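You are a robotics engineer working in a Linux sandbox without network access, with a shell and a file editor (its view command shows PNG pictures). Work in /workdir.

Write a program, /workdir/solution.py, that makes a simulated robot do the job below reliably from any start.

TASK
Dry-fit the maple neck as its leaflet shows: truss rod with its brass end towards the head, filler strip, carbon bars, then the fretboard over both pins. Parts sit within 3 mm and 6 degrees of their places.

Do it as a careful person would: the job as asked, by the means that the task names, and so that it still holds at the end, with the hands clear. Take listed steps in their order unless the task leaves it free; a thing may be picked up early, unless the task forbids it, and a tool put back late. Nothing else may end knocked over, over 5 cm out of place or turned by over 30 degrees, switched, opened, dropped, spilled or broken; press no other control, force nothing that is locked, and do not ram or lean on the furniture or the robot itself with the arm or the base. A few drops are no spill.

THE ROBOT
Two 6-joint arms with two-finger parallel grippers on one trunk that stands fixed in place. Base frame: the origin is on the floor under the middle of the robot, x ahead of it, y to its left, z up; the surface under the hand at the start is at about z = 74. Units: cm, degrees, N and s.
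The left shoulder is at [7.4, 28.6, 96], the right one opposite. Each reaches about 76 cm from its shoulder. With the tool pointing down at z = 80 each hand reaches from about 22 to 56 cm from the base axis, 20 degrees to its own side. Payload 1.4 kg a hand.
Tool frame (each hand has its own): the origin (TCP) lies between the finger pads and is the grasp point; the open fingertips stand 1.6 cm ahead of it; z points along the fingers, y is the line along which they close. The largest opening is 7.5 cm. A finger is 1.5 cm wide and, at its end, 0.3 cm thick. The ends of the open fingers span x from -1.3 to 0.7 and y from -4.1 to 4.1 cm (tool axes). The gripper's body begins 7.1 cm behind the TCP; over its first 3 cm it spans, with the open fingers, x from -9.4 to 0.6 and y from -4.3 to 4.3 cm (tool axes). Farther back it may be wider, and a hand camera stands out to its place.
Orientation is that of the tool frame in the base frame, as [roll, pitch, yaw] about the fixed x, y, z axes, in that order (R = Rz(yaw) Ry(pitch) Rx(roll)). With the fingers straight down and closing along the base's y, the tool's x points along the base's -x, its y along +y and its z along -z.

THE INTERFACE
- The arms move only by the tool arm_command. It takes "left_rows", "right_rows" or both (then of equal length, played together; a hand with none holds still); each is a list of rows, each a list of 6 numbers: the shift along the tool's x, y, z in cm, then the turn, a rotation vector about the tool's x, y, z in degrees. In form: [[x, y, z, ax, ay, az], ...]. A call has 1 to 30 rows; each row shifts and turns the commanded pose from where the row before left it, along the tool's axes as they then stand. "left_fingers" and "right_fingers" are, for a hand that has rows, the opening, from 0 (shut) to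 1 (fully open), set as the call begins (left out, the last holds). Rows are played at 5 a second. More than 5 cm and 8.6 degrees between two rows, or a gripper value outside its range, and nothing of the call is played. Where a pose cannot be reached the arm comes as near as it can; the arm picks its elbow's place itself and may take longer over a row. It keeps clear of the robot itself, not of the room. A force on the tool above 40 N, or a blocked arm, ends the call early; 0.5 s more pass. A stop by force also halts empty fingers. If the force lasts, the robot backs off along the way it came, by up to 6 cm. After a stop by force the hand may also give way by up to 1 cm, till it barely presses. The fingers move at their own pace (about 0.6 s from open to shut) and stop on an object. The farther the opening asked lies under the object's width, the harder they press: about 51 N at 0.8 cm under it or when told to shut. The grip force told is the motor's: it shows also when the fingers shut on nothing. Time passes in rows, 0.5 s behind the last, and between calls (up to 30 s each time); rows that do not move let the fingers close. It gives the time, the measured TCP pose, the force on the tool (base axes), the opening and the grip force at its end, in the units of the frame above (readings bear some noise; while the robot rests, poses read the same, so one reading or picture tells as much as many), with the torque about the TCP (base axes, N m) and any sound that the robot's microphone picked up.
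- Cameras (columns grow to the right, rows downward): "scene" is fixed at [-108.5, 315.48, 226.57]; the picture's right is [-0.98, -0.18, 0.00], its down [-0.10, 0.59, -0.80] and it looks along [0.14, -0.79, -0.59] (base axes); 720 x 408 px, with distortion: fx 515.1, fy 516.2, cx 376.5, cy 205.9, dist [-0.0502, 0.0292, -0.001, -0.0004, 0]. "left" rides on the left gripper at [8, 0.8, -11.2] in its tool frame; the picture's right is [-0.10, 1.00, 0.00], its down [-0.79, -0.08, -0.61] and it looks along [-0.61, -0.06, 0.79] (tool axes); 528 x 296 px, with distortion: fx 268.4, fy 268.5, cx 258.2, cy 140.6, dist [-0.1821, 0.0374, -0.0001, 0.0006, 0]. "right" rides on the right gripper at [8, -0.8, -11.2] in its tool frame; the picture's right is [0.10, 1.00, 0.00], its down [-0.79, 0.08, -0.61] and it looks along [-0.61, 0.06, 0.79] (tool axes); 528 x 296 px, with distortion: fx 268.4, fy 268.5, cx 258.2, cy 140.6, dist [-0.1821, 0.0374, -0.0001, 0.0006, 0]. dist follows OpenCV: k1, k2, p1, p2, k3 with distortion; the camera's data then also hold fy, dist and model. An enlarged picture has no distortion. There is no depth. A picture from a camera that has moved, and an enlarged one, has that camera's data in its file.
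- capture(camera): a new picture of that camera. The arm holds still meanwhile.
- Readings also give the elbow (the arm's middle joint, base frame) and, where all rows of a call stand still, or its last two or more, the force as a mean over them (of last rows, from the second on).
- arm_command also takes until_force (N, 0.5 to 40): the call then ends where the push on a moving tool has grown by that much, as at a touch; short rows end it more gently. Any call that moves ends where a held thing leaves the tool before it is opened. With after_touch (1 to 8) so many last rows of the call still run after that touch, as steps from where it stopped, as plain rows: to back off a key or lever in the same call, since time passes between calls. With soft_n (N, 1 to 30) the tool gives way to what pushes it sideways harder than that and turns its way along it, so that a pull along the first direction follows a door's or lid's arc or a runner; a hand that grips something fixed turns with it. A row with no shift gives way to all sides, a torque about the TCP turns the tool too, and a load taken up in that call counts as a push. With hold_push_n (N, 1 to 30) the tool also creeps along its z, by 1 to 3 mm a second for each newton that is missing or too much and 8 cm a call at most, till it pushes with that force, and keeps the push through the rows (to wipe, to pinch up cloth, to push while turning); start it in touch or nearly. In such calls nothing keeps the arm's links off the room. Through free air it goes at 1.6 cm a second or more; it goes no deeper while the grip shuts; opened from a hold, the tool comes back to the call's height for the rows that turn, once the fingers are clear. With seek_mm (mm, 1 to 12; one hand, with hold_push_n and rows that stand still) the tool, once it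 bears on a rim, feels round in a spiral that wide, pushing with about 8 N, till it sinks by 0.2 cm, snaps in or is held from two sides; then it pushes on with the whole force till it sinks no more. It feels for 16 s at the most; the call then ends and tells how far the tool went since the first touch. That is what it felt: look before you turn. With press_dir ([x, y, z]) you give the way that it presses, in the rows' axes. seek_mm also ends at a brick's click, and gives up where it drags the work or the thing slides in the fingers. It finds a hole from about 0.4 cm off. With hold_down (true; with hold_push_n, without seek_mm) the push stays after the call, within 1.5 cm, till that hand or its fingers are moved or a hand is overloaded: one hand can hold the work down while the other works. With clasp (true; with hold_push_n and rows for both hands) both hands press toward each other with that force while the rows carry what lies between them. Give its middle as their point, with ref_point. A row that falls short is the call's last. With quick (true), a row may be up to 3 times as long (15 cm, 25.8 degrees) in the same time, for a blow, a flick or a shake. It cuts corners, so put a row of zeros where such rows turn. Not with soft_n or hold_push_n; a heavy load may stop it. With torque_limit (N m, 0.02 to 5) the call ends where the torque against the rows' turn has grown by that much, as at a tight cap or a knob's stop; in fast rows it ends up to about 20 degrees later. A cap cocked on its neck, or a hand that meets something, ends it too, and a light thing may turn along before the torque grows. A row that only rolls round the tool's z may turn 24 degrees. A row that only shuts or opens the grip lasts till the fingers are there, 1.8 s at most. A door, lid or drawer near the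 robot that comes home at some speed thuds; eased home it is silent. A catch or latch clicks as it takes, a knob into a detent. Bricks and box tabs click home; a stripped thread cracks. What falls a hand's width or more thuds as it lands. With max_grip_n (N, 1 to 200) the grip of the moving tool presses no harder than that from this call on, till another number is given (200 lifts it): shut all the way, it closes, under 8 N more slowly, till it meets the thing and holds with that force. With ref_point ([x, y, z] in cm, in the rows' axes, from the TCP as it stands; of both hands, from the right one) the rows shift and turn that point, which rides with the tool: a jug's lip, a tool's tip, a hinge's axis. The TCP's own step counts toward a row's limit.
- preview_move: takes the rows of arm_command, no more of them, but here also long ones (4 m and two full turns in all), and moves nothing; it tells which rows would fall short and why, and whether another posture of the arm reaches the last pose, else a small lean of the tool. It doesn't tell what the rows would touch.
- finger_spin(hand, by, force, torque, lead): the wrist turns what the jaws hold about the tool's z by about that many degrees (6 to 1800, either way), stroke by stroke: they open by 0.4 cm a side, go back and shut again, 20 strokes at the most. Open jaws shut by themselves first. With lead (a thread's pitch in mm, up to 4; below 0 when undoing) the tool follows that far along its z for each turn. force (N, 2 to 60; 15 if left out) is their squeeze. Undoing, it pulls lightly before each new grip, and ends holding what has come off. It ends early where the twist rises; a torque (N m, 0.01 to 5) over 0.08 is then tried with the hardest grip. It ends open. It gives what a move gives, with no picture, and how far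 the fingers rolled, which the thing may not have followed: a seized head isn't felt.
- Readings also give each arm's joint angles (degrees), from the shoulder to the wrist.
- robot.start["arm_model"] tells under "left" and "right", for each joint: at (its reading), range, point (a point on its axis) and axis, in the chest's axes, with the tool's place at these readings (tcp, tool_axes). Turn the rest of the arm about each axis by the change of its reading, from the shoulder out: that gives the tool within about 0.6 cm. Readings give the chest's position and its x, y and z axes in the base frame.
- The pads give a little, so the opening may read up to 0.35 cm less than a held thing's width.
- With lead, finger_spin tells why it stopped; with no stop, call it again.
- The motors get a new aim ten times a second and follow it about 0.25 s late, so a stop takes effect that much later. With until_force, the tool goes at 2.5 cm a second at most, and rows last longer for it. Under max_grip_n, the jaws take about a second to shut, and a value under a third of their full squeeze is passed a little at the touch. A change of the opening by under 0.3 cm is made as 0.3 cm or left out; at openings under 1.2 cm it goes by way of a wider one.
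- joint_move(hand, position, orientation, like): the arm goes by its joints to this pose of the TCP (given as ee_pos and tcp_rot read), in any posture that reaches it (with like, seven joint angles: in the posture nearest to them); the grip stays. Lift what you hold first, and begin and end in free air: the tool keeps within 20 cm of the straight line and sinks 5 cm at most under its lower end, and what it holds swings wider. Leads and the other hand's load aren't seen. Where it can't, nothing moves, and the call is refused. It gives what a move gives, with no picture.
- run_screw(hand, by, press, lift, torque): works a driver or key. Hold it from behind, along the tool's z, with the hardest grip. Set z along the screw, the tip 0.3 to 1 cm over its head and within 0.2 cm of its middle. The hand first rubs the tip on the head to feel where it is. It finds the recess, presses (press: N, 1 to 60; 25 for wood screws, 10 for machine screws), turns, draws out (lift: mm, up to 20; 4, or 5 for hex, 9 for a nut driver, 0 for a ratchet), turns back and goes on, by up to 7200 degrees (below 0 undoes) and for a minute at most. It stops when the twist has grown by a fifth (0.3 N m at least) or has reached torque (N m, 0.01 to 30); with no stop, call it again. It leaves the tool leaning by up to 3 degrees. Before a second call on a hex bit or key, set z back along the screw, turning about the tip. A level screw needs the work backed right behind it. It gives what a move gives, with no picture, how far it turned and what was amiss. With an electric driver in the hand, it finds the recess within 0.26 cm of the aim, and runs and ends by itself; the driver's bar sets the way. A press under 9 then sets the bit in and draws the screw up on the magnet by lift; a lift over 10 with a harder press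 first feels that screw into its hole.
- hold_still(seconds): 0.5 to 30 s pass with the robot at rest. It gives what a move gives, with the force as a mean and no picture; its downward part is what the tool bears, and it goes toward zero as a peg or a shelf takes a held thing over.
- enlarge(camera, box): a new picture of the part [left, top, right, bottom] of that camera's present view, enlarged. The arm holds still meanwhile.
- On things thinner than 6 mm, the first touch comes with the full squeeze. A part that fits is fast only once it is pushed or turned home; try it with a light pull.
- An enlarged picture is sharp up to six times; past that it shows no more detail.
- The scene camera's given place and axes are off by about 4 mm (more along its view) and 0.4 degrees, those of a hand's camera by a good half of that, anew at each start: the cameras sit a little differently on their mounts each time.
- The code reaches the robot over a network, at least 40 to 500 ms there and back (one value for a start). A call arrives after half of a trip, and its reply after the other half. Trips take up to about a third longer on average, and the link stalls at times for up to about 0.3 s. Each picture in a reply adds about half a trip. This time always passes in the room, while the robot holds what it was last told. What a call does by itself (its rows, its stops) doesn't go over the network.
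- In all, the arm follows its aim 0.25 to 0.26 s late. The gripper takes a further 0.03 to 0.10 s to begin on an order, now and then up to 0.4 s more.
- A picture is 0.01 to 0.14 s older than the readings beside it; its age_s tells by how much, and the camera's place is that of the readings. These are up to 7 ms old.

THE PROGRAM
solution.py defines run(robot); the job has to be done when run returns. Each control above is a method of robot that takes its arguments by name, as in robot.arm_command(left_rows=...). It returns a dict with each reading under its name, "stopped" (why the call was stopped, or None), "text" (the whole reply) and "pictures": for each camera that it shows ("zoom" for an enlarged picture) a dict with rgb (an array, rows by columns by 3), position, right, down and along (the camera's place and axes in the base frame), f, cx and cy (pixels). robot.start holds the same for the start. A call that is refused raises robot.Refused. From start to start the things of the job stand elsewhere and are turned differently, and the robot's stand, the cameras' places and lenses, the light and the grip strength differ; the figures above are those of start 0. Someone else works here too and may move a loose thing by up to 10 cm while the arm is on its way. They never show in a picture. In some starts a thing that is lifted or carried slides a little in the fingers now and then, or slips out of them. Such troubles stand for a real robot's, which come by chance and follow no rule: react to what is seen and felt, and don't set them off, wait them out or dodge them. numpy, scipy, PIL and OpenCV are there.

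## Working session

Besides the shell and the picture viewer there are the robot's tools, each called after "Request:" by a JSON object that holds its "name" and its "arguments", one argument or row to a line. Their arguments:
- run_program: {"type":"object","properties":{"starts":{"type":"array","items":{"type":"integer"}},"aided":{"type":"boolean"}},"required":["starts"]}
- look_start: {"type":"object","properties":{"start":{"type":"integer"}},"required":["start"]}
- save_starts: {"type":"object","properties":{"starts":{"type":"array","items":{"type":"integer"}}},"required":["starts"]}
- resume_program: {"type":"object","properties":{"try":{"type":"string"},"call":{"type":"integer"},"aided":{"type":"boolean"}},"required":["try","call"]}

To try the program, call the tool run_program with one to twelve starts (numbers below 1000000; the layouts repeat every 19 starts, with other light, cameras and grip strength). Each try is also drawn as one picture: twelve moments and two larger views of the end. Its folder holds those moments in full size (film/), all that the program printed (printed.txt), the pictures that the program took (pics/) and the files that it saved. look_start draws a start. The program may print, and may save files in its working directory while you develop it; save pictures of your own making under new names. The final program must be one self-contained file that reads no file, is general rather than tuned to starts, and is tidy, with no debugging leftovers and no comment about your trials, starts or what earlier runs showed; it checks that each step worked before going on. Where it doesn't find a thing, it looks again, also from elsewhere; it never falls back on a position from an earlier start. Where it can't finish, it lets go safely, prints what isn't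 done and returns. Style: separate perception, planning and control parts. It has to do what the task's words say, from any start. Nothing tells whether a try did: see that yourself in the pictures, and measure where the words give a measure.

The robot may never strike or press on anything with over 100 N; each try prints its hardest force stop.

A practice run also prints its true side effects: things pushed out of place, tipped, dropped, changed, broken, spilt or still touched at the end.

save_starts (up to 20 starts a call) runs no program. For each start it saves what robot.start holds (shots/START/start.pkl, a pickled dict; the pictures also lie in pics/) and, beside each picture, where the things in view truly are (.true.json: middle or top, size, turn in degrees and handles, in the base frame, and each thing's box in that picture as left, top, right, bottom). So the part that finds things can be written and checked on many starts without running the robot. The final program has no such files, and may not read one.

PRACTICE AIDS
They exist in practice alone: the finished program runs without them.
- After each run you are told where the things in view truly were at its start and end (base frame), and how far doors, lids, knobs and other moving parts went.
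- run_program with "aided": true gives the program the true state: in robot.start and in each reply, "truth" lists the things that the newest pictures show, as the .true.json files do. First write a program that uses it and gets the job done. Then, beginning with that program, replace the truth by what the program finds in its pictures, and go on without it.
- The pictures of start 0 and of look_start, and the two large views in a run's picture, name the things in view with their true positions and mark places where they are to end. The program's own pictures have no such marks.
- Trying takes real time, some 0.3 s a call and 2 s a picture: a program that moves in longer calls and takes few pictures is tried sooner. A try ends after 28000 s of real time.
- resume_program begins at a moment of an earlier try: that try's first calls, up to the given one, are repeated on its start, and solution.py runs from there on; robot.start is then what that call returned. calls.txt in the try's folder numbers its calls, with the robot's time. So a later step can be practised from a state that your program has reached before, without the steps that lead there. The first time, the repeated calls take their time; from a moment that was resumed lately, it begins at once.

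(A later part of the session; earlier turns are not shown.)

```bash
cd /workdir; sed -n 1445,1935p solution.py
```

```text
class Trouble(Exception):
    """A step did not work."""


class Cramped(Trouble):
    """The fingers had no room beside a part."""


class Driver:
    LAG = rad([0.3, 0.8, 0.42, 0.4, 0.58, 0.5])      # how far friction keeps each motor behind its command
    RUN_UP = rad([0.7, 1.0, 1.0, -1.0, 0.8, 0.8])     # a joint that always arrives this way always lags alike

    def __init__(self, robot, belief, planner):
        self.robot, self.belief, self.planner = robot, belief, planner
        self.command = {hand: belief.arms[hand].motors for hand in HANDS}
        self.goal = dict(self.command)
        self.droop = {hand: np.zeros(6) for hand in HANDS}  # what is added to the goal to get there
        self.bias = {hand: np.zeros(6) for hand in HANDS}   # how far the last precise move ended from its goal

    # ---- rows

    def play(self, hand, commands, **options):
        """Sends one row for each of these commanded postures."""
        for first in range(0, len(commands), 30):
            postures = np.array([self.command[hand], *commands[first:first + 30]])
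            poses = self.belief.arms[hand].chain.forward(postures)
            steps = inverse(poses[:-1]) @ poses[1:]
            rows = np.c_[steps[:, :3, 3], np.degrees(turn_of(steps))].tolist()
            try:
                reply = self.robot.arm_command(**{hand + "_rows": rows}, **options)
            except self.robot.Refused as refusal:
                self.goal[hand] = self.belief.joints(hand)
                raise Trouble(f"a move of the {hand} arm was refused: {refusal}") from refusal
            self.belief.read(reply)
            self.command[hand] = postures[-1]
            if reply["stopped"] or "out of reach" in reply["text"]:
                self.planner.guard_gap += 0.8 * ("meet the other arm" in reply["text"])
                self.planner.trunk_guard += 0.7 * ("meet the robot's body" in reply["text"])
                self.rebase(hand, reply)
                raise Trouble(f"the {hand} arm did not finish a move: {reply['stopped'] or 'out of reach'}")
        return reply

    def rebase(self, hand, reply):
        """After a move that was cut short, the command is set to where the arm is."""
        arm = self.belief.arms[hand]
        self.command[hand] = self.goal[hand] = arm.motors
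        self.droop[hand], self.bias[hand], arm.side = np.zeros((3, 6))
        self.belief.shake(hand, 0, 2)
        try:
            self.belief.read(self.robot.joint_move(hand=hand, position=reply[hand + "_ee_pos"],
                                                   orientation=reply[hand + "_tcp_rot"], like=reply[hand + "_joint angles"]))
        except self.robot.Refused:
            pass

    def follow(self, hand, postures, speed, opening=None, give=1.8):
        """Goes through the postures at about this speed (cm/s), leading each joint by its lag and its slack.

        The tool may end this far (give) from its goal, and a little farther with a load.
        """
        if np.isnan(postures).any():
            raise Trouble(f"the {hand} arm cannot reach far enough")
        arm = self.belief.arms[hand]
        commands = [self.command[hand]]
        for goal in postures:
            way = goal - self.goal[hand]
            arm.side = np.where(np.abs(way) > rad(0.04), np.sign(way), arm.side)
            end = goal + self.droop[hand] + (self.LAG + self.belief.state[arm.slack]) * arm.side
            start = commands[-1] + 0.8 * (end - way - commands[-1])  # the lead comes first, so that all joints start together
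            poses = arm.chain.forward(np.linspace(start, end, 9))
            steps = inverse(poses[:-1]) @ poses[1:]
            length = 8 * np.linalg.norm([steps[:, :3, 3], 30 * turn_of(steps)], axis=2).max()
            count = 2 + int(5 * length / speed)
            commands += list(start + np.outer(1 - np.cos(np.pi * np.arange(1, count + 1) / count), end - start) / 2)
            self.goal[hand] = goal
        options = {} if opening is None else {hand + "_fingers": min(opening / FULL_GAP, 1)}
        reply = self.play(hand, commands[1:] + commands[-1:], **options)
        short = inverse(arm.chain.forward(arm.motors)) @ arm.chain.forward(self.goal[hand])
        if max(np.linalg.norm(short[:3, 3]), 25 * np.linalg.norm(turn_of(short))) > give + bool(self.belief.held(hand)):
            self.rebase(hand, reply)
            raise Trouble(f"the {hand} arm was held back")

    def fingers(self, hand, opening):
        self.play(hand, [self.command[hand]] * 3, **{hand + "_fingers": min(opening / FULL_GAP, 1)})

    # ---- moves

    def travel(self, hand, joints, opening=None):
        """A move through free air; the other arm first gets out of the way if it has to."""
        route = self.planner.route(hand, joints)
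        if route is None and not self.belief.held(other(hand)):
            self.make_way(other(hand), np.linspace(self.belief.joints(hand), joints, 6)[2:])
            route = self.planner.route(hand, joints)
        if route is None:
            raise Trouble(f"the {hand} arm has no free way")
        self.follow(hand, route, 14, opening)

    def travel_to_any(self, hand, postures):
        """Goes to the first of these postures to which the way is free, and tells whether there was one."""
        for joints in postures[:25]:
            route = self.planner.route(hand, joints)
            if route is not None:
                self.follow(hand, route, 14, FULL_GAP)
                return True
        return False

    def make_way(self, hand, others):
        self.travel_to_any(hand, self.planner.out_of_the_way(hand, others))

    def approach(self, hand, joints, opening=None):
        """A precise move through free air, by way of a run-up. What is left of the error is made up the next time."""
        self.follow(hand, [joints - self.RUN_UP, joints], 4, opening)
        error = self.belief.joints(hand) - joints
        made_up = 0.5 * np.clip(error, -rad(1), rad(1))
        self.droop[hand] -= made_up
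        self.goal[hand], self.bias[hand] = joints + made_up, error - made_up

    def lift(self, hand, height, opening=None):
        tool = self.belief.tool(hand)
        self.follow(hand, [self.planner.over(hand, tool, height)], 4, opening)

    def lift_part(self, part, height):
        """Lifts a held part; one that lies under the trunk's beam is first drawn out from there."""
        hand, points = part.holder, apply(self.belief.pose(part), part.axis())
        tool, ahead = self.belief.tool(hand), BEAM_FRONT + 2.5 - points[:, 0].min()
        if ahead > 0 and points[:, 2].min() < BEAM.corners[:, 2].min():
            shifts = [(0, 0, 1.8), (ahead, 0, 2.2), (ahead, 0, height)]
            self.follow(hand, [self.planner.over(hand, frame(shift) @ tool, 0) for shift in shifts], 4)
        else:
            self.lift(hand, height)

    def step_by(self, hand, turns):
        """Goes through small joint turns. The arm may touch things meanwhile.

        The turns count from where each joint is; but one that was held back and is to go on keeps some of its lead.
        """
        stray, last = self.belief.joints(hand) - self.goal[hand] - self.bias[hand], turns[-1]
        pressing = (np.sign(last) == self.belief.arms[hand].side) & (stray * last < 0)
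        kept = np.where(np.abs(last) < rad(0.04), stray, pressing * np.clip(stray, -rad(1.2), rad(1.2)))
        self.goal[hand] = self.goal[hand] + stray - kept
        self.follow(hand, self.goal[hand] + np.array(turns), 2.5, give=3)

    def relax(self, hand):
        """Takes the command back to where the arm is, so that it presses on nothing."""
        self.goal[hand] = self.belief.joints(hand) - self.bias[hand]
        self.play(hand, list(np.linspace(self.command[hand], self.goal[hand] + self.droop[hand], 4)[1:]))

    # ---- pictures

    def shoot(self, control, hand, name, **options):
        try:
            return self.belief.take(hand, control(camera=hand, **options)["pictures"][name])
        except self.robot.Refused as refusal:
            raise Trouble(f"a picture of the {hand} camera was refused: {refusal}") from refusal

    def capture(self, hand):
        return self.shoot(self.robot.capture, hand, hand)

    def enlarge(self, hand, points):
        """A picture of the part of the view that holds these points; None if none of them is in view."""
        whole = self.belief.arms[hand].lens
        pixels = whole.project(apply(inverse(self.belief.camera(hand)), points))
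        pixels = pixels[whole.contains(pixels)]
        if not len(pixels):
            return None
        low, high = pixels.min(axis=0), pixels.max(axis=0)
        size = whole.size * np.clip(((high - low + 12) / whole.size).max(), 1 / 5, 0.9)
        corner = np.clip((low + high - size) / 2, 0, whole.size - size)
        return self.shoot(self.robot.enlarge, hand, "zoom", box=[int(value) for value in (*corner, *(corner + size))])


# ======================================================================================
# Looking round: where the neck and the parts are
# ======================================================================================

class Scout:
    def __init__(self, belief, planner, driver, neck):
        self.belief, self.planner, self.driver, self.neck = belief, planner, driver, neck
        self.aligned = set()  # the hands whose cameras have been measured against the neck

    # ---- single pictures

    def look(self, hand, bodies=(), at=None):
        """Takes a picture, enlarged round the points at if given, and fits the neck and these bodies in it."""
        picture = self.driver.capture(hand) if at is None else self.driver.enlarge(hand, at)
        if picture is None:
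            return [None] * len(bodies)
        if hand not in self.aligned:
            self.align(self.neck_guesses(hand))
        else:
            self.sight(hand, self.neck, 0.75)
        return [None if body.fitted else self.sight(hand, body, 0.6) for body in bodies]

    def sight(self, hand, body, enough):
        """What the last picture shows of the body. If it seems to be absent, the arm's play may have jumped."""
        verdict, before = self.belief.observe(hand, body, enough), self.belief.saved()
        if verdict == ABSENT and body.holder is None and self.belief.match(hand, body).count >= 30:
            self.belief.shake(hand, 0.5, 3)
            verdict = self.belief.observe(hand, body, max(enough, 0.75))
            if verdict == ABSENT and body is not self.neck:
                self.belief.restore(before)
        return verdict

    def magnify(self, hand, body, end):
        """What an enlarged picture shows of one end of the body."""
        if self.driver.enlarge(hand, apply(self.belief.pose(body), body.end_patch(end, 8))) is None:
            return None
        return self.belief.observe(hand, body, 0.7)

    def view(self, hands, targets, bearings, distance, elevation):
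        """Brings one of these hands to where it sees the targets from such a side, and takes a picture. Gives that hand."""
        for hand in hands:
            postures = self.planner.viewpoints(hand, targets, bearings, self.belief.joints(other(hand)), distance, elevation)
            if self.driver.travel_to_any(hand, postures):
                self.look(hand)
                return hand
        return None

    def overlook(self, hands, targets, turn=0.0):
        """A view from high up on the robot's side."""
        return self.view(hands, targets, [heading(self.belief.pose(self.neck)) - self.planner.outward() * np.pi / 2 + turn], 34, 65)

    # ---- the neck

    def find_neck(self):
        """Finds the neck in pictures from high up, and with it the first measure of each arm's errors."""
        tips = {hand: [self.belief.match(hand, self.belief.arms[hand].tips)] for hand in HANDS}
        unmeasured = self.belief.saved()
        for lean, facing in ((22, 0), (22, 35), (22, -35), (8, 0), (35, 0)):
            for hand, side in (("left", 1), ("right", -1)):
                joints = self.planner.posture(hand, frame((31, 15 * side, 101), pointing_down(rad(facing), rad(lean))))
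                self.driver.travel_to_any(hand, [joints])
                self.driver.enlarge(hand, apply(self.belief.tool(hand), self.belief.arms[hand].tips.shape.points))
                tips[hand].append(self.belief.match(hand, self.belief.arms[hand].tips))
                self.driver.capture(hand)
                tips[hand].append(self.belief.match(hand, self.belief.arms[hand].tips))
            self.align([guess for hand in HANDS for guess in self.neck_guesses(hand)])
            if self.aligned and self.confirms_neck():
                break
            self.belief.restore(unmeasured)
            self.neck.anchor, self.aligned = None, set()
        else:
            raise Trouble("the neck was not found")
        for hand in HANDS:
            best = max(filter(None, tips[hand]), key=lambda samples: samples.weights.sum())
            self.belief.absorb(hand, self.belief.arms[hand].tips, best)

    def neck_guesses(self, hand):
        """Places all over the hand's last picture at which the neck's edges fit."""
        picture, camera, hidden = self.belief.arms[hand].picture, self.belief.camera(hand), self.belief.hider(hand)
        view, guesses = TopView(TABLE_Z + NECK_HEIGHT), []
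        view.add(picture, camera, hidden)
        for pose in candidates(view, "neck"):
            for turned, along in itertools.product((pose, reversed_pose(pose)), np.arange(-12, 13, 3)):
                guess = turned @ frame(along * X_AXIS)
                sight = np.r_[0.06 * (inverse(guess) @ camera)[:3, 3], 0, 0, 0]  # its distance is in doubt too
                doubt = np.diag(np.r_[1.2, 0.15, 0.3, rad([3, 3, 1])] ** 2) + np.outer(sight, sight)
                samples = fit_shape(picture, self.neck.shape, inverse(camera) @ guess, doubt, hidden)[1]
                if samples is not None and samples.quality > 0.86 and samples.end_quality > 0.6:
                    guesses.append((hand, guess, samples))
        return guesses

    def align(self, guesses):
        """Takes in the best guess of each hand that agrees with what is known of the neck."""
        for hand, guess, samples in sorted(guesses, key=lambda item: -item[2].evidence):
            if self.neck.anchor is None:
                self.belief.put(self.neck, guess, (5, 3, 0.03, 0.02, 0.02, 6))
            near = inverse(self.belief.pose(self.neck)) @ guess
            if hand not in self.aligned and near[0, 0] > 0.95 and np.hypot(*near[:2, 3]) < 10:
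                self.belief.absorb(hand, self.neck, samples)
                self.aligned.add(hand)

    def confirms_neck(self):
        """Whether both hands' cameras find the neck, and both of its ends hold up in enlarged pictures."""
        def stretch(end):
            return apply(self.belief.pose(self.neck), [(end * x, 0, 0) for x in (17, 24, 5)])

        left_end = np.sign(self.belief.pose(self.neck)[1, 0])
        for hand, end in zip(HANDS, (left_end, -left_end)):
            for turn in rad([0, 30, -30]):
                if hand not in self.aligned:
                    self.overlook([hand], stretch(end), turn)
        if len(self.aligned) < 2:
            return False
        for hands, end in zip((HANDS, HANDS[::-1]), (left_end, -left_end)):
            if not any(self.magnify(hand, self.neck, end) == WHOLE for hand in hands):
                hand = self.overlook(hands, stretch(end))
                if hand is None or self.magnify(hand, self.neck, end) != WHOLE:
                    return False
        return True

    # ---- the parts

    def find(self, part):
        """Looks for the part, from several places if need be: first where it got lost, or on its side of the neck."""
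        usual = first = 11 if part.kind == "board" else -16
        if part.last_place is not None:
            first = np.clip(self.planner.outward() * apply(inverse(self.belief.pose(self.neck)), part.last_place)[1], -18, 11)
        for outward, turn in ((first, 0), (usual + 6, 25), (usual - 6, -25), (0, 0)):
            views = self.survey(outward, rad(turn))
            for identify in [self.identify] * (part.last_place is None) + [self.identify_fallen] * part.disturbed:
                if identify(part, views):
                    return
                part.anchor = None
        raise Trouble(f"the {part.name} was not found")

    def survey(self, outward, turn):
        """Views from above, for things on the rests and on the neck, of the table this far outward of the neck."""
        neck, y = self.belief.pose(self.neck), self.planner.outward() * outward
        stretches = [apply(neck, [(x, y + aside, -1.5) for x, aside in zip(xs, (0, 0, 0, 0, -4, 4))])
                     for xs in ((-8, -14, -22, 2, -10, -10), (14, 20, 27, 4, 16, 16))]
        views, posted = [TopView(TABLE_Z + floor + TopView.OVER_FLOOR) for floor in (REST_HEIGHT, NECK_HEIGHT)], []
        for hands, targets in zip((HANDS, HANDS[::-1]), sorted(stretches, key=lambda points: -points[0, 1])):
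            hand = self.overlook(hands, targets, turn)
            posted.append(hand)
            for view in views if hand else ():
                view.add(self.belief.arms[hand].picture, self.belief.camera(hand), self.belief.hider(hand))
        for hand in HANDS:
            if hand not in posted:
                self.look(hand)
        return views

    def places(self, part, view, kind):
        """Poses at which the view may show the part, each with the share of it that lies over the neck or its jig."""
        neck = self.belief.pose(self.neck)
        for pose in candidates(view, kind, neck[:3, 0]):
            x, y, _ = np.abs(apply(inverse(neck) @ pose, part.axis())).T
            yield raised(pose, part.height - TopView.OVER_FLOOR), np.mean((x < NECK_LENGTH / 2) & (y < JIG_HALF_WIDTH + 0.6))

    def identify(self, part, views):
        """Takes the best place on a rest that enlarged pictures bear out, if any."""
        doubt, rated = (0.6, 0.35, 0.03, 0.5, 0.05, 1), []
        for pose, share in self.places(part, views[0], part.kind):
            self.belief.put(part, pose, doubt)
            matches = [(hand, self.belief.match(hand, part)) for hand in HANDS]
            matches = [(hand, samples) for hand, samples in matches if samples is not None and samples.quality > 0.6]
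            if matches and share < 0.3:
                rated.append((sum(samples.evidence for _, samples in matches), pose, matches))
        for _, pose, matches in sorted(rated, key=lambda item: -item[0])[:3]:
            self.belief.put(part, pose, doubt)
            if self.confirms(part, *max(matches, key=lambda match: match[1].evidence)):
                return True
        return False

    def identify_fallen(self, part, views):
        """The same for a part that may lie anyhow, also on the neck. Its colour and its last place rate the places."""
        rated = []
        for view in views:
            for pose, share in self.places(part, view, "fallen board" if part.kind == "board" else part.kind):
                score = view.resemblance(part.kind, pose, part.length)
                if score > 0.3 and (share > 0 or view is views[0]):
                    distance = 0 if part.last_place is None else np.linalg.norm(pose[:2, 3] - part.last_place[:2])
                    rated.append((score - distance / (15 if part.kind == "bar" else 70), pose))  # both bars look alike
        for _, pose in sorted(rated, key=lambda item: -item[0])[:3]:
            if self.examine(part, pose):
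                return True
            part.anchor = None
            part.set_overturned(False)
        return False

    def confirms(self, part, hand, samples):
        """Takes in these matches if enlarged pictures of the part's ends bear them out."""
        before = self.belief.saved()
        self.belief.absorb(hand, part, samples)
        ends = [{self.magnify(hand, part, end) for hand in HANDS} - {None, SIDES} for end in (-1, 1)]
        if any(ends) and all(WHOLE in verdicts for verdicts in ends if verdicts):
            return True
        self.belief.restore(before)
        return False

    def nearest_hands(self, point):
        return sorted(HANDS, key=lambda hand: np.linalg.norm(self.belief.arms[hand].chain.points[0] - point))

    def section_of(self, part, pose):
        """Looks at a fallen part from the near side, from above and from the far side. Gives its middle's pose, or None."""
        belief = self.belief
        targets, far = apply(pose, np.outer((0, 7, -7, 10, -10), X_AXIS)), -np.sign(inverse(pose)[1, 3])
        sections = [CrossSection(part, frame((*target[:2], TABLE_Z), heading(pose) * Z_AXIS)) for target in targets[[2, 1]]]
        for bearings, elevation in (([-90], 35), ([-90], 70), ([60, 120], 60)):
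            hand = self.view(self.nearest_hands(targets[0]), targets, heading(pose) + far * rad(bearings), 24, elevation)
            table = table_colour(np.log(belief.arms[hand].picture.rgb[::2, ::2] + 10)) if hand else None
            for section in sections if table is not None else ():
                picture = self.driver.enlarge(hand, section.points(section.places[50::50, [0, -1]].ravel(), [[-2], [2]]).reshape(-1, 3))
                if picture is not None:
                    section.add(picture, belief.camera(hand), belief.hider(hand, [self.neck]), table)
        for section in sections:
            section.keep_out_of(self.neck.shape.solids, belief.pose(self.neck))
        return sections[0].joined(sections[1])

    def examine(self, part, pose):
        """Finds out how a fallen part lies near this pose, and tells whether its ends bear that out."""
        belief, middle, verdicts = self.belief, self.section_of(part, pose), []
        if middle is None:
            return False
        ways = attitudes(part, middle)
        for end in (-1, 1):
            targets = apply(middle, end * (part.length / 2 - np.array([[1], [-2], [-4], [6], [11]])) * X_AXIS)
            hand = self.view(self.nearest_hands(targets[0]), targets, heading(middle) + (end < 0) * np.pi + rad([60, -60]), 23, 55)
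            if hand is None:
                continue
            shots = [belief.arms[hand].picture, self.driver.enlarge(hand, apply(middle, part.end_patch(end, 10)))]
            if not verdicts:
                self.choose_attitude(part, ways, hand, shots)
            verdicts.append([belief.observe(hand, part, 0.6) for _ in belief.recall(hand, shots)][-1])
        return WHOLE in verdicts and ABSENT not in verdicts

    def choose_attitude(self, part, ways, hand, shots):
        """Puts the part down in the one of these ways that fits the hand's pictures best."""
        belief, before, scores = self.belief, self.belief.saved(), []

        def put(overturned, middle):
            belief.restore(before)
            part.set_overturned(overturned)
            belief.put(part, middle @ frame(part.height / 2 * Z_AXIS), (1, 0.1 + 0.03 * part.width, 0.1 + 0.05 * part.width, 4, 0.8, 0.6))

        for way in ways:
            put(*way)
            for _ in belief.recall(hand, shots):
                belief.observe(hand, part, 0.6)
            scores.append(sum(samples.evidence for samples in filter(None, [belief.match(hand, part) for _ in belief.recall(hand, shots)])))
        put(*ways[np.argmax(scores)])

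    def shows_brass(self, hand, rod, end):
        """Whether the hand's last picture shows brass beyond the steel at this end of the rod; None if wood is in the way."""
        picture = self.belief.arms[hand].picture
        x, z = grid(SLEEVE_X + end * (NUT_X - SLEEVE_X + np.linspace(-0.6, 0.6, 5)), np.linspace(-0.8, -0.1, 8))
        points = np.c_[x, 0 * x, z] + np.array([-2.5, 0, 2.5])[:, None, None] * Y_AXIS
        pixels = picture.project(apply(inverse(self.belief.camera(hand)) @ self.belief.pose(rod), points))
        left, middle, right = np.percentile(np.log(picture.colours(pixels) + 10) @ YELLOWER, 70, axis=1)
        table = np.percentile(np.log(picture.rgb[::4, ::4] + 10) @ YELLOWER, 30)
        return True if middle > min(left, right) + 0.3 else False if middle < table + 0.25 else None

    # ---- strips in their channels, by the hand's last picture

    def neck_colours(self, hand, xs, ys, z):
        """The colours at a grid of points in the neck's axes, and for each x whether its points are in sight."""
        x, y = grid(xs, ys)
        points = apply(inverse(self.belief.camera(hand)) @ self.belief.pose(self.neck), np.c_[x, y, 0 * x + z])
        picture = self.belief.arms[hand].picture
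        pixels = picture.project(points)
        seen = picture.contains(pixels, 2) & ~self.belief.hider(hand)(points)
        return picture.colours(pixels).reshape(len(xs), -1, 3), seen.reshape(len(xs), -1).all(axis=1)

    def channel_tint(self, hand, strip, aside=0.0):
        """The log colour in the strip's channel, this far beside its middle, as against the wood on both sides."""
        colours, seen = self.neck_colours(hand, np.arange(-17, 17.1, 0.5), strip.seat[1] + np.array([aside, -0.69, 0.69]), 0)
        return np.median([1, -0.5, -0.5] @ np.log(colours[seen] + 3), axis=0) if seen.sum() >= 5 else np.full(3, np.nan)

    def shows_in_channel(self, hand, strip):
        """Whether the strip's colour fills its channel; None if the channel is out of sight."""
        red, green, blue = self.channel_tint(hand, strip)
        if np.isnan(red):
            return None
        return red - green > 0.27 if strip.kind == "filler" else blue - red > (0.3 if strip.kind == "rod" else 0.12)

    def shows_from_above(self, hand, rod):
        """Whether the rod lies in its channel, which is so deep that this takes a view from straight above."""
        neck = self.belief.pose(self.neck)
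        _, y, z = apply(inverse(neck), self.belief.camera(hand)[:3, 3])
        if abs(y) < 0.25 * z:
            self.look(hand)
            if self.shows_in_channel(hand, rod):
                return True
        targets = apply(neck, np.outer((0, 6, -6, 12, -12), X_AXIS))
        hand = self.view([hand, other(hand)], targets, heading(neck) + rad([0, 180]), 20, 75)
        return bool(hand and self.shows_in_channel(hand, rod))

    def lies_flush(self, hand, strip):
        """A strip that stands out hides one rim of its channel. The rod lies so deep that the far wall shows over it."""
        _, y, z = (inverse(self.belief.pose(self.neck)) @ self.belief.camera(hand))[:3, 3]
        red, _, blue = self.channel_tint(hand, strip, -0.2 * np.sign(y))
        if strip.kind == "rod" and abs(y) > 0.45 * z and blue - red > 0.8:
            return False
        samples = self.belief.match(hand, self.neck)
        if samples is None:
            return True
        aside = samples.shape.points[samples.index, 1] - strip.seat[1]
        rims = [samples.matched(samples.long & (np.abs(side * aside - 0.33) < 0.1)) for side in (-1, 1)]
        return not any(rim < 0.6 for rim in rims)

    def slide_in_channel(self, hand, filler, end):
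        """How far the filler has slid toward the head, by where its red stops at this end; NaN if that does not show."""
        slides = np.arange(-1.5, 2, 0.02)
        colours, seen = self.neck_colours(hand, filler.seat[0] + end * filler.length / 2 + slides, (-0.15, 0, 0.15), filler.seat[2])
        red = colours.mean(axis=1) @ REDDER
        falls = end * (red[:-6] - red[6:]) * seen[:-6] * seen[6:]
        return slides[3 + falls.argmax()] if seen[np.abs(slides) < 0.7].all() and falls.max() > 3 else np.nan


# ======================================================================================
# The job: one hand works on a part while the other hand's camera watches one of its ends
# ======================================================================================
```

```bash
cd /workdir; awk 'length>120 {print NR": "length": "$0}' solution.py; cat dev/ed.py
```

```text
171: 126:         centres = np.concatenate([(p[..., :-1, :] + p[..., 1:, :]) / 2, (2 * p[..., 5:, :] + tool[..., None, :3, 3]) / 3], -2)
189: 128:     squares = (balls[..., None, :3] ** 2).sum(axis=-1) + (others[:, :3] ** 2).sum(axis=1) - 2 * balls[..., :3] @ others[:, :3].T
298: 130:             shape.border([(x + side * dx, side * y) for dx, y in ((1.98, 3.1), (1.98, 4.69), (-1.98, 4.69), (-1.98, 3.1))], -1.34)
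313: 122:     shape, half = Shape(0.03, [box((19.45, length / 2), (-0.4, 0.4), (-0.42 - height / 2, 0.42 - height / 2))]), width / 2
457: 122:         self.exact = self.places + peak * self.STEP * (before - after) / 2 / np.minimum(before + after - 2 * slope, -1e-6)
648: 127:         return joints + self.state[arm.offsets] + self.state[arm.play] + self.state[arm.sag] * arm.chain.weight_torques(joints)
721: 121:         """The body may have moved by about so many cm along and degrees round its own axes. A held strip cannot roll."""
772: 127:             by_arms = ((centres ** 2).sum(axis=1) - 2 * nearest * (unit(points) @ centres.T) + nearest ** 2 < balls[:, 3] ** 2)
964: 122:     """The poses at which a thing of this kind may lie, the likeliest first. It points ahead unless it shows otherwise."""
966: 124:         "neck": (neck_pattern, 37.2, 2, 0.15), "rod": (rod_pattern, 38.1, 2, 0.4), "filler": (filler_pattern, 40.6, 3, 0.4),
1023: 121:         """A picture votes for edges at the part's corners, for its colour between them, and for other colours beyond."""
1050: 122:         """The pose of the part's middle that this section and a like one farther along agree on best; None if on none."""
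1053: 133:         askew = 2 * (np.abs(self.ROLLS) > rad(50)) if self.kind == "board" else np.minimum(np.abs(np.sin(2 * self.ROLLS)), 0.5) * 4.4
1059: 130:         partner = np.where((np.abs(apart.real) < columns + 0.5) & (np.abs(apart.imag) < rows + 0.5), section.votes[roll], -np.inf)
1062: 131:         return frame((near + far) / 2, Rotation.from_euler("xyz", (self.ROLLS[roll], -np.arcsin(z), np.arctan2(y, x))).as_matrix())
1066: 121:     """The ways in which the part may lie with its cross-section like this: whether overturned, and its middle's pose."""
1164: 121:         read, others_read = self.belief.arms[hand].chain.balls(joints), self.belief.arms[other(hand)].chain.balls(others)
1196: 126:         """How far the fingers and the camera stay from the neck and its jig at these tool poses. They may graze the table."""
1216: 129:             places = apply(self.belief.pose(self.neck), [(x, self.outward() * y, 16) for y in (-8, -4, -12) for x in (0, -8, 8)])
1226: 132:             gaps = np.array([self.trunk_gap(balls), self.trunk_gap(chain.balls(joints)), self.room_gap(balls), self.own_gap(balls)])
1239: 121:         far, high, around, aside, tilt = grid(distance * np.array([1, 1.15, 1.35, 1.6, 1.9]), rad(np.arange(25, 76, 10)),
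1243: 124:         eyes = targets[0] + far[:, None] * np.c_[np.cos(high) * np.cos(around), np.cos(high) * np.sin(around), np.sin(high)]
1280: 122:         """How a strip that leans far over is to turn about its lowest edge, in its own frame, as the pads close on it."""
1299: 121:         """The cost, hand and grip that take the part at this pose with most ease, and can set it on its seat if any can.
1332: 127:                 cost = cost[chosen] + np.minimum(self.strain(hand, self.posture(hand, raised(pose, 3) @ grips[chosen])), 3) / 2
1346: 122:         changes = pose_of(rotation(np.outer(angle, X_AXIS)), -part.height / 2 * Z_AXIS) @ frame(part.size[2] / 2 * Z_AXIS)
1348: 130:         hands = [np.concatenate([apply(tools, Chain.HAND_BALLS[:, :3]), np.tile(Chain.HAND_BALLS[:, 3:], (len(tools), 1, 1))], -1)
1354: 139:         x, y, z, yaw, roll = grid((32, 38, 44), np.arange(-21, 22, 7), (88, 94), rad(np.arange(0, 360, 15)), rad(np.arange(-120, 121, 20)))
1361: 123:         cost = cost[:, None] + price[chosen] + np.exp(1 - self.belief.arms[taker].chain.room(takes) / rad(10)).sum(axis=-1)
1370: 128:                 gap = min(self.arm_gap(taker, way[0], holds[place], Chain.BALLS), self.arm_gap(taker, way[1], holds[place]) + 1)
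1385: 138:             swung = pose @ turned_about(-side * SUPPORT_X * X_AXIS, rotation(np.outer(rad(np.arange(1, 17)), -0.5 * side * far * Z_AXIS)))
1386: 123:             ends = apply(inverse(self.belief.pose(self.neck)) @ swung, [(20 * side, -far * (2.63 - 0.28 * side), 0)])[:, 0]
1394: 126:         """The hand, and the pose in the board's frame, at which the shut fingers stand just behind this point of its edge."""
1395: 135:         facing, yaw, lean, roll = grid((0, np.pi), rad(np.arange(-30, 31, 10)), rad(np.arange(-30, 31, 6)), rad(np.arange(-40, 41, 4)))
1408: 124:         """The hand, and its pose in the neck's frame, that bring the fingertips to this place, or so far to one side of it.
1419: 128:         """The hand, and the pose in the strip's frame, at which the shut fingertips are just over it, a little to this side."""
1421: 128:         facing, lean, roll, shift = grid((0, np.pi), rad(np.arange(-20, 31, 10)), rad(np.arange(-24, 25, 6)), (-6, -3, 0, 3, 6))
1423: 128:         touches = top @ frame(0.1 * (aside @ (pose @ top)[:3, 1]) * Y_AXIS) @ self.grips(strip, shift, facing, lean, roll, -0.3)
1430: 123:         costs = price + np.array([self.strain(hand, self.posture(hand, self.belief.pose(body) @ tools)) for hand in HANDS])
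1495: 125:                                                    orientation=reply[hand + "_tcp_rot"], like=reply[hand + "_joint angles"]))
1512: 126:             start = commands[-1] + 0.8 * (end - way - commands[-1])  # the lead comes first, so that all joints start together
1654: 124:         """Brings one of these hands to where it sees the targets from such a side, and takes a picture. Gives that hand."""
1656: 125:             postures = self.planner.viewpoints(hand, targets, bearings, self.belief.joints(other(hand)), distance, elevation)
1664: 132:         return self.view(hands, targets, [heading(self.belief.pose(self.neck)) - self.planner.outward() * np.pi / 2 + turn], 34, 65)
1741: 126:             first = np.clip(self.planner.outward() * apply(inverse(self.belief.pose(self.neck)), part.last_place)[1], -18, 11)
1771: 125:             yield raised(pose, part.height - TopView.OVER_FLOOR), np.mean((x < NECK_LENGTH / 2) & (y < JIG_HALF_WIDTH + 0.6))
1818: 124:         """Looks at a fallen part from the near side, from above and from the far side. Gives its middle's pose, or None."""
1821: 124:         sections = [CrossSection(part, frame((*target[:2], TABLE_Z), heading(pose) * Z_AXIS)) for target in targets[[2, 1]]]
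1823: 121:             hand = self.view(self.nearest_hands(targets[0]), targets, heading(pose) + far * rad(bearings), 24, elevation)
1826: 136:                 picture = self.driver.enlarge(hand, section.points(section.places[50::50, [0, -1]].ravel(), [[-2], [2]]).reshape(-1, 3))
1841: 131:             hand = self.view(self.nearest_hands(targets[0]), targets, heading(middle) + (end < 0) * np.pi + rad([60, -60]), 23, 55)
1857: 138:             belief.put(part, middle @ frame(part.height / 2 * Z_AXIS), (1, 0.1 + 0.03 * part.width, 0.1 + 0.05 * part.width, 4, 0.8, 0.6))
1863: 140:             scores.append(sum(samples.evidence for samples in filter(None, [belief.match(hand, part) for _ in belief.recall(hand, shots)])))
1867: 126:         """Whether the hand's last picture shows brass beyond the steel at this end of the rod; None if wood is in the way."""
1889: 125:         colours, seen = self.neck_colours(hand, np.arange(-17, 17.1, 0.5), strip.seat[1] + np.array([aside, -0.69, 0.69]), 0)
1912: 121:         """A strip that stands out hides one rim of its channel. The rod lies so deep that the far wall shows over it."""
1925: 121:         """How far the filler has slid toward the head, by where its red stops at this end; NaN if that does not show."""
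1927: 132:         colours, seen = self.neck_colours(hand, filler.seat[0] + end * filler.length / 2 + slides, (-0.15, 0, 0.15), filler.seat[2])
2092: 123:         goal = self.come_down((self.strip.length / 2 + slide + 1.3, 0, -0.36), (-aside, aside), FULL_GAP, (0.3, 0.14, 0.1))
2220: 128:         middle = ends.mean(axis=0) if part.kind == "board" else apply(inverse(self.belief.local(part)), TIP_Z * Z_AXIS) * X_AXIS
2224: 125:         """For the underside's leading end, middle and other end: the offset from its place, and the height over the neck."""
2367: 122:         """Whether the strip lies in its channel, which of its ends stand out, and how far it has slid toward the head."""
2419: 125:         """Lowers the leading end on its pin, short of the hole. Pressed down it slides on, and swaying it finds the hole."""
2436: 132:             self.steer(self.off((0, 0, -0.1, 0, -0.15)) * (0, 0, 1, 1, 1), self.SINKING, np.outer(self.ZIGZAG, (0, 0, 0, width, 0)))
2477: 132:             Body("fretboard", "board", [board_shape(True), board_shape(False)], (NECK_LENGTH, 5.25, 0.6), (0, 0, 0.6), 0.52, -0.95)]
2527: 130:         """Drags a strip away from the jig. One that has met another strip is dragged every other time, to either side in turn."""
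def sub(f,*pairs):
    p='/workdir/dev/'+f; s=open(p).read()
    for a,b in zip(pairs[::2],pairs[1::2]):
        assert s.count(a)==1,(f,a,s.count(a)); s=s.replace(a,b)
    open(p,'w').write(s)
def between(f,a,b,new):
    p='/workdir/dev/'+f; s=open(p).read(); assert s.count(a)==1,(f,a,s.count(a)); i=s.index(a); j=s.index(b,i+1) if b else len(s)
    open(p,'w').write(s[:i]+new+s[j:])
```

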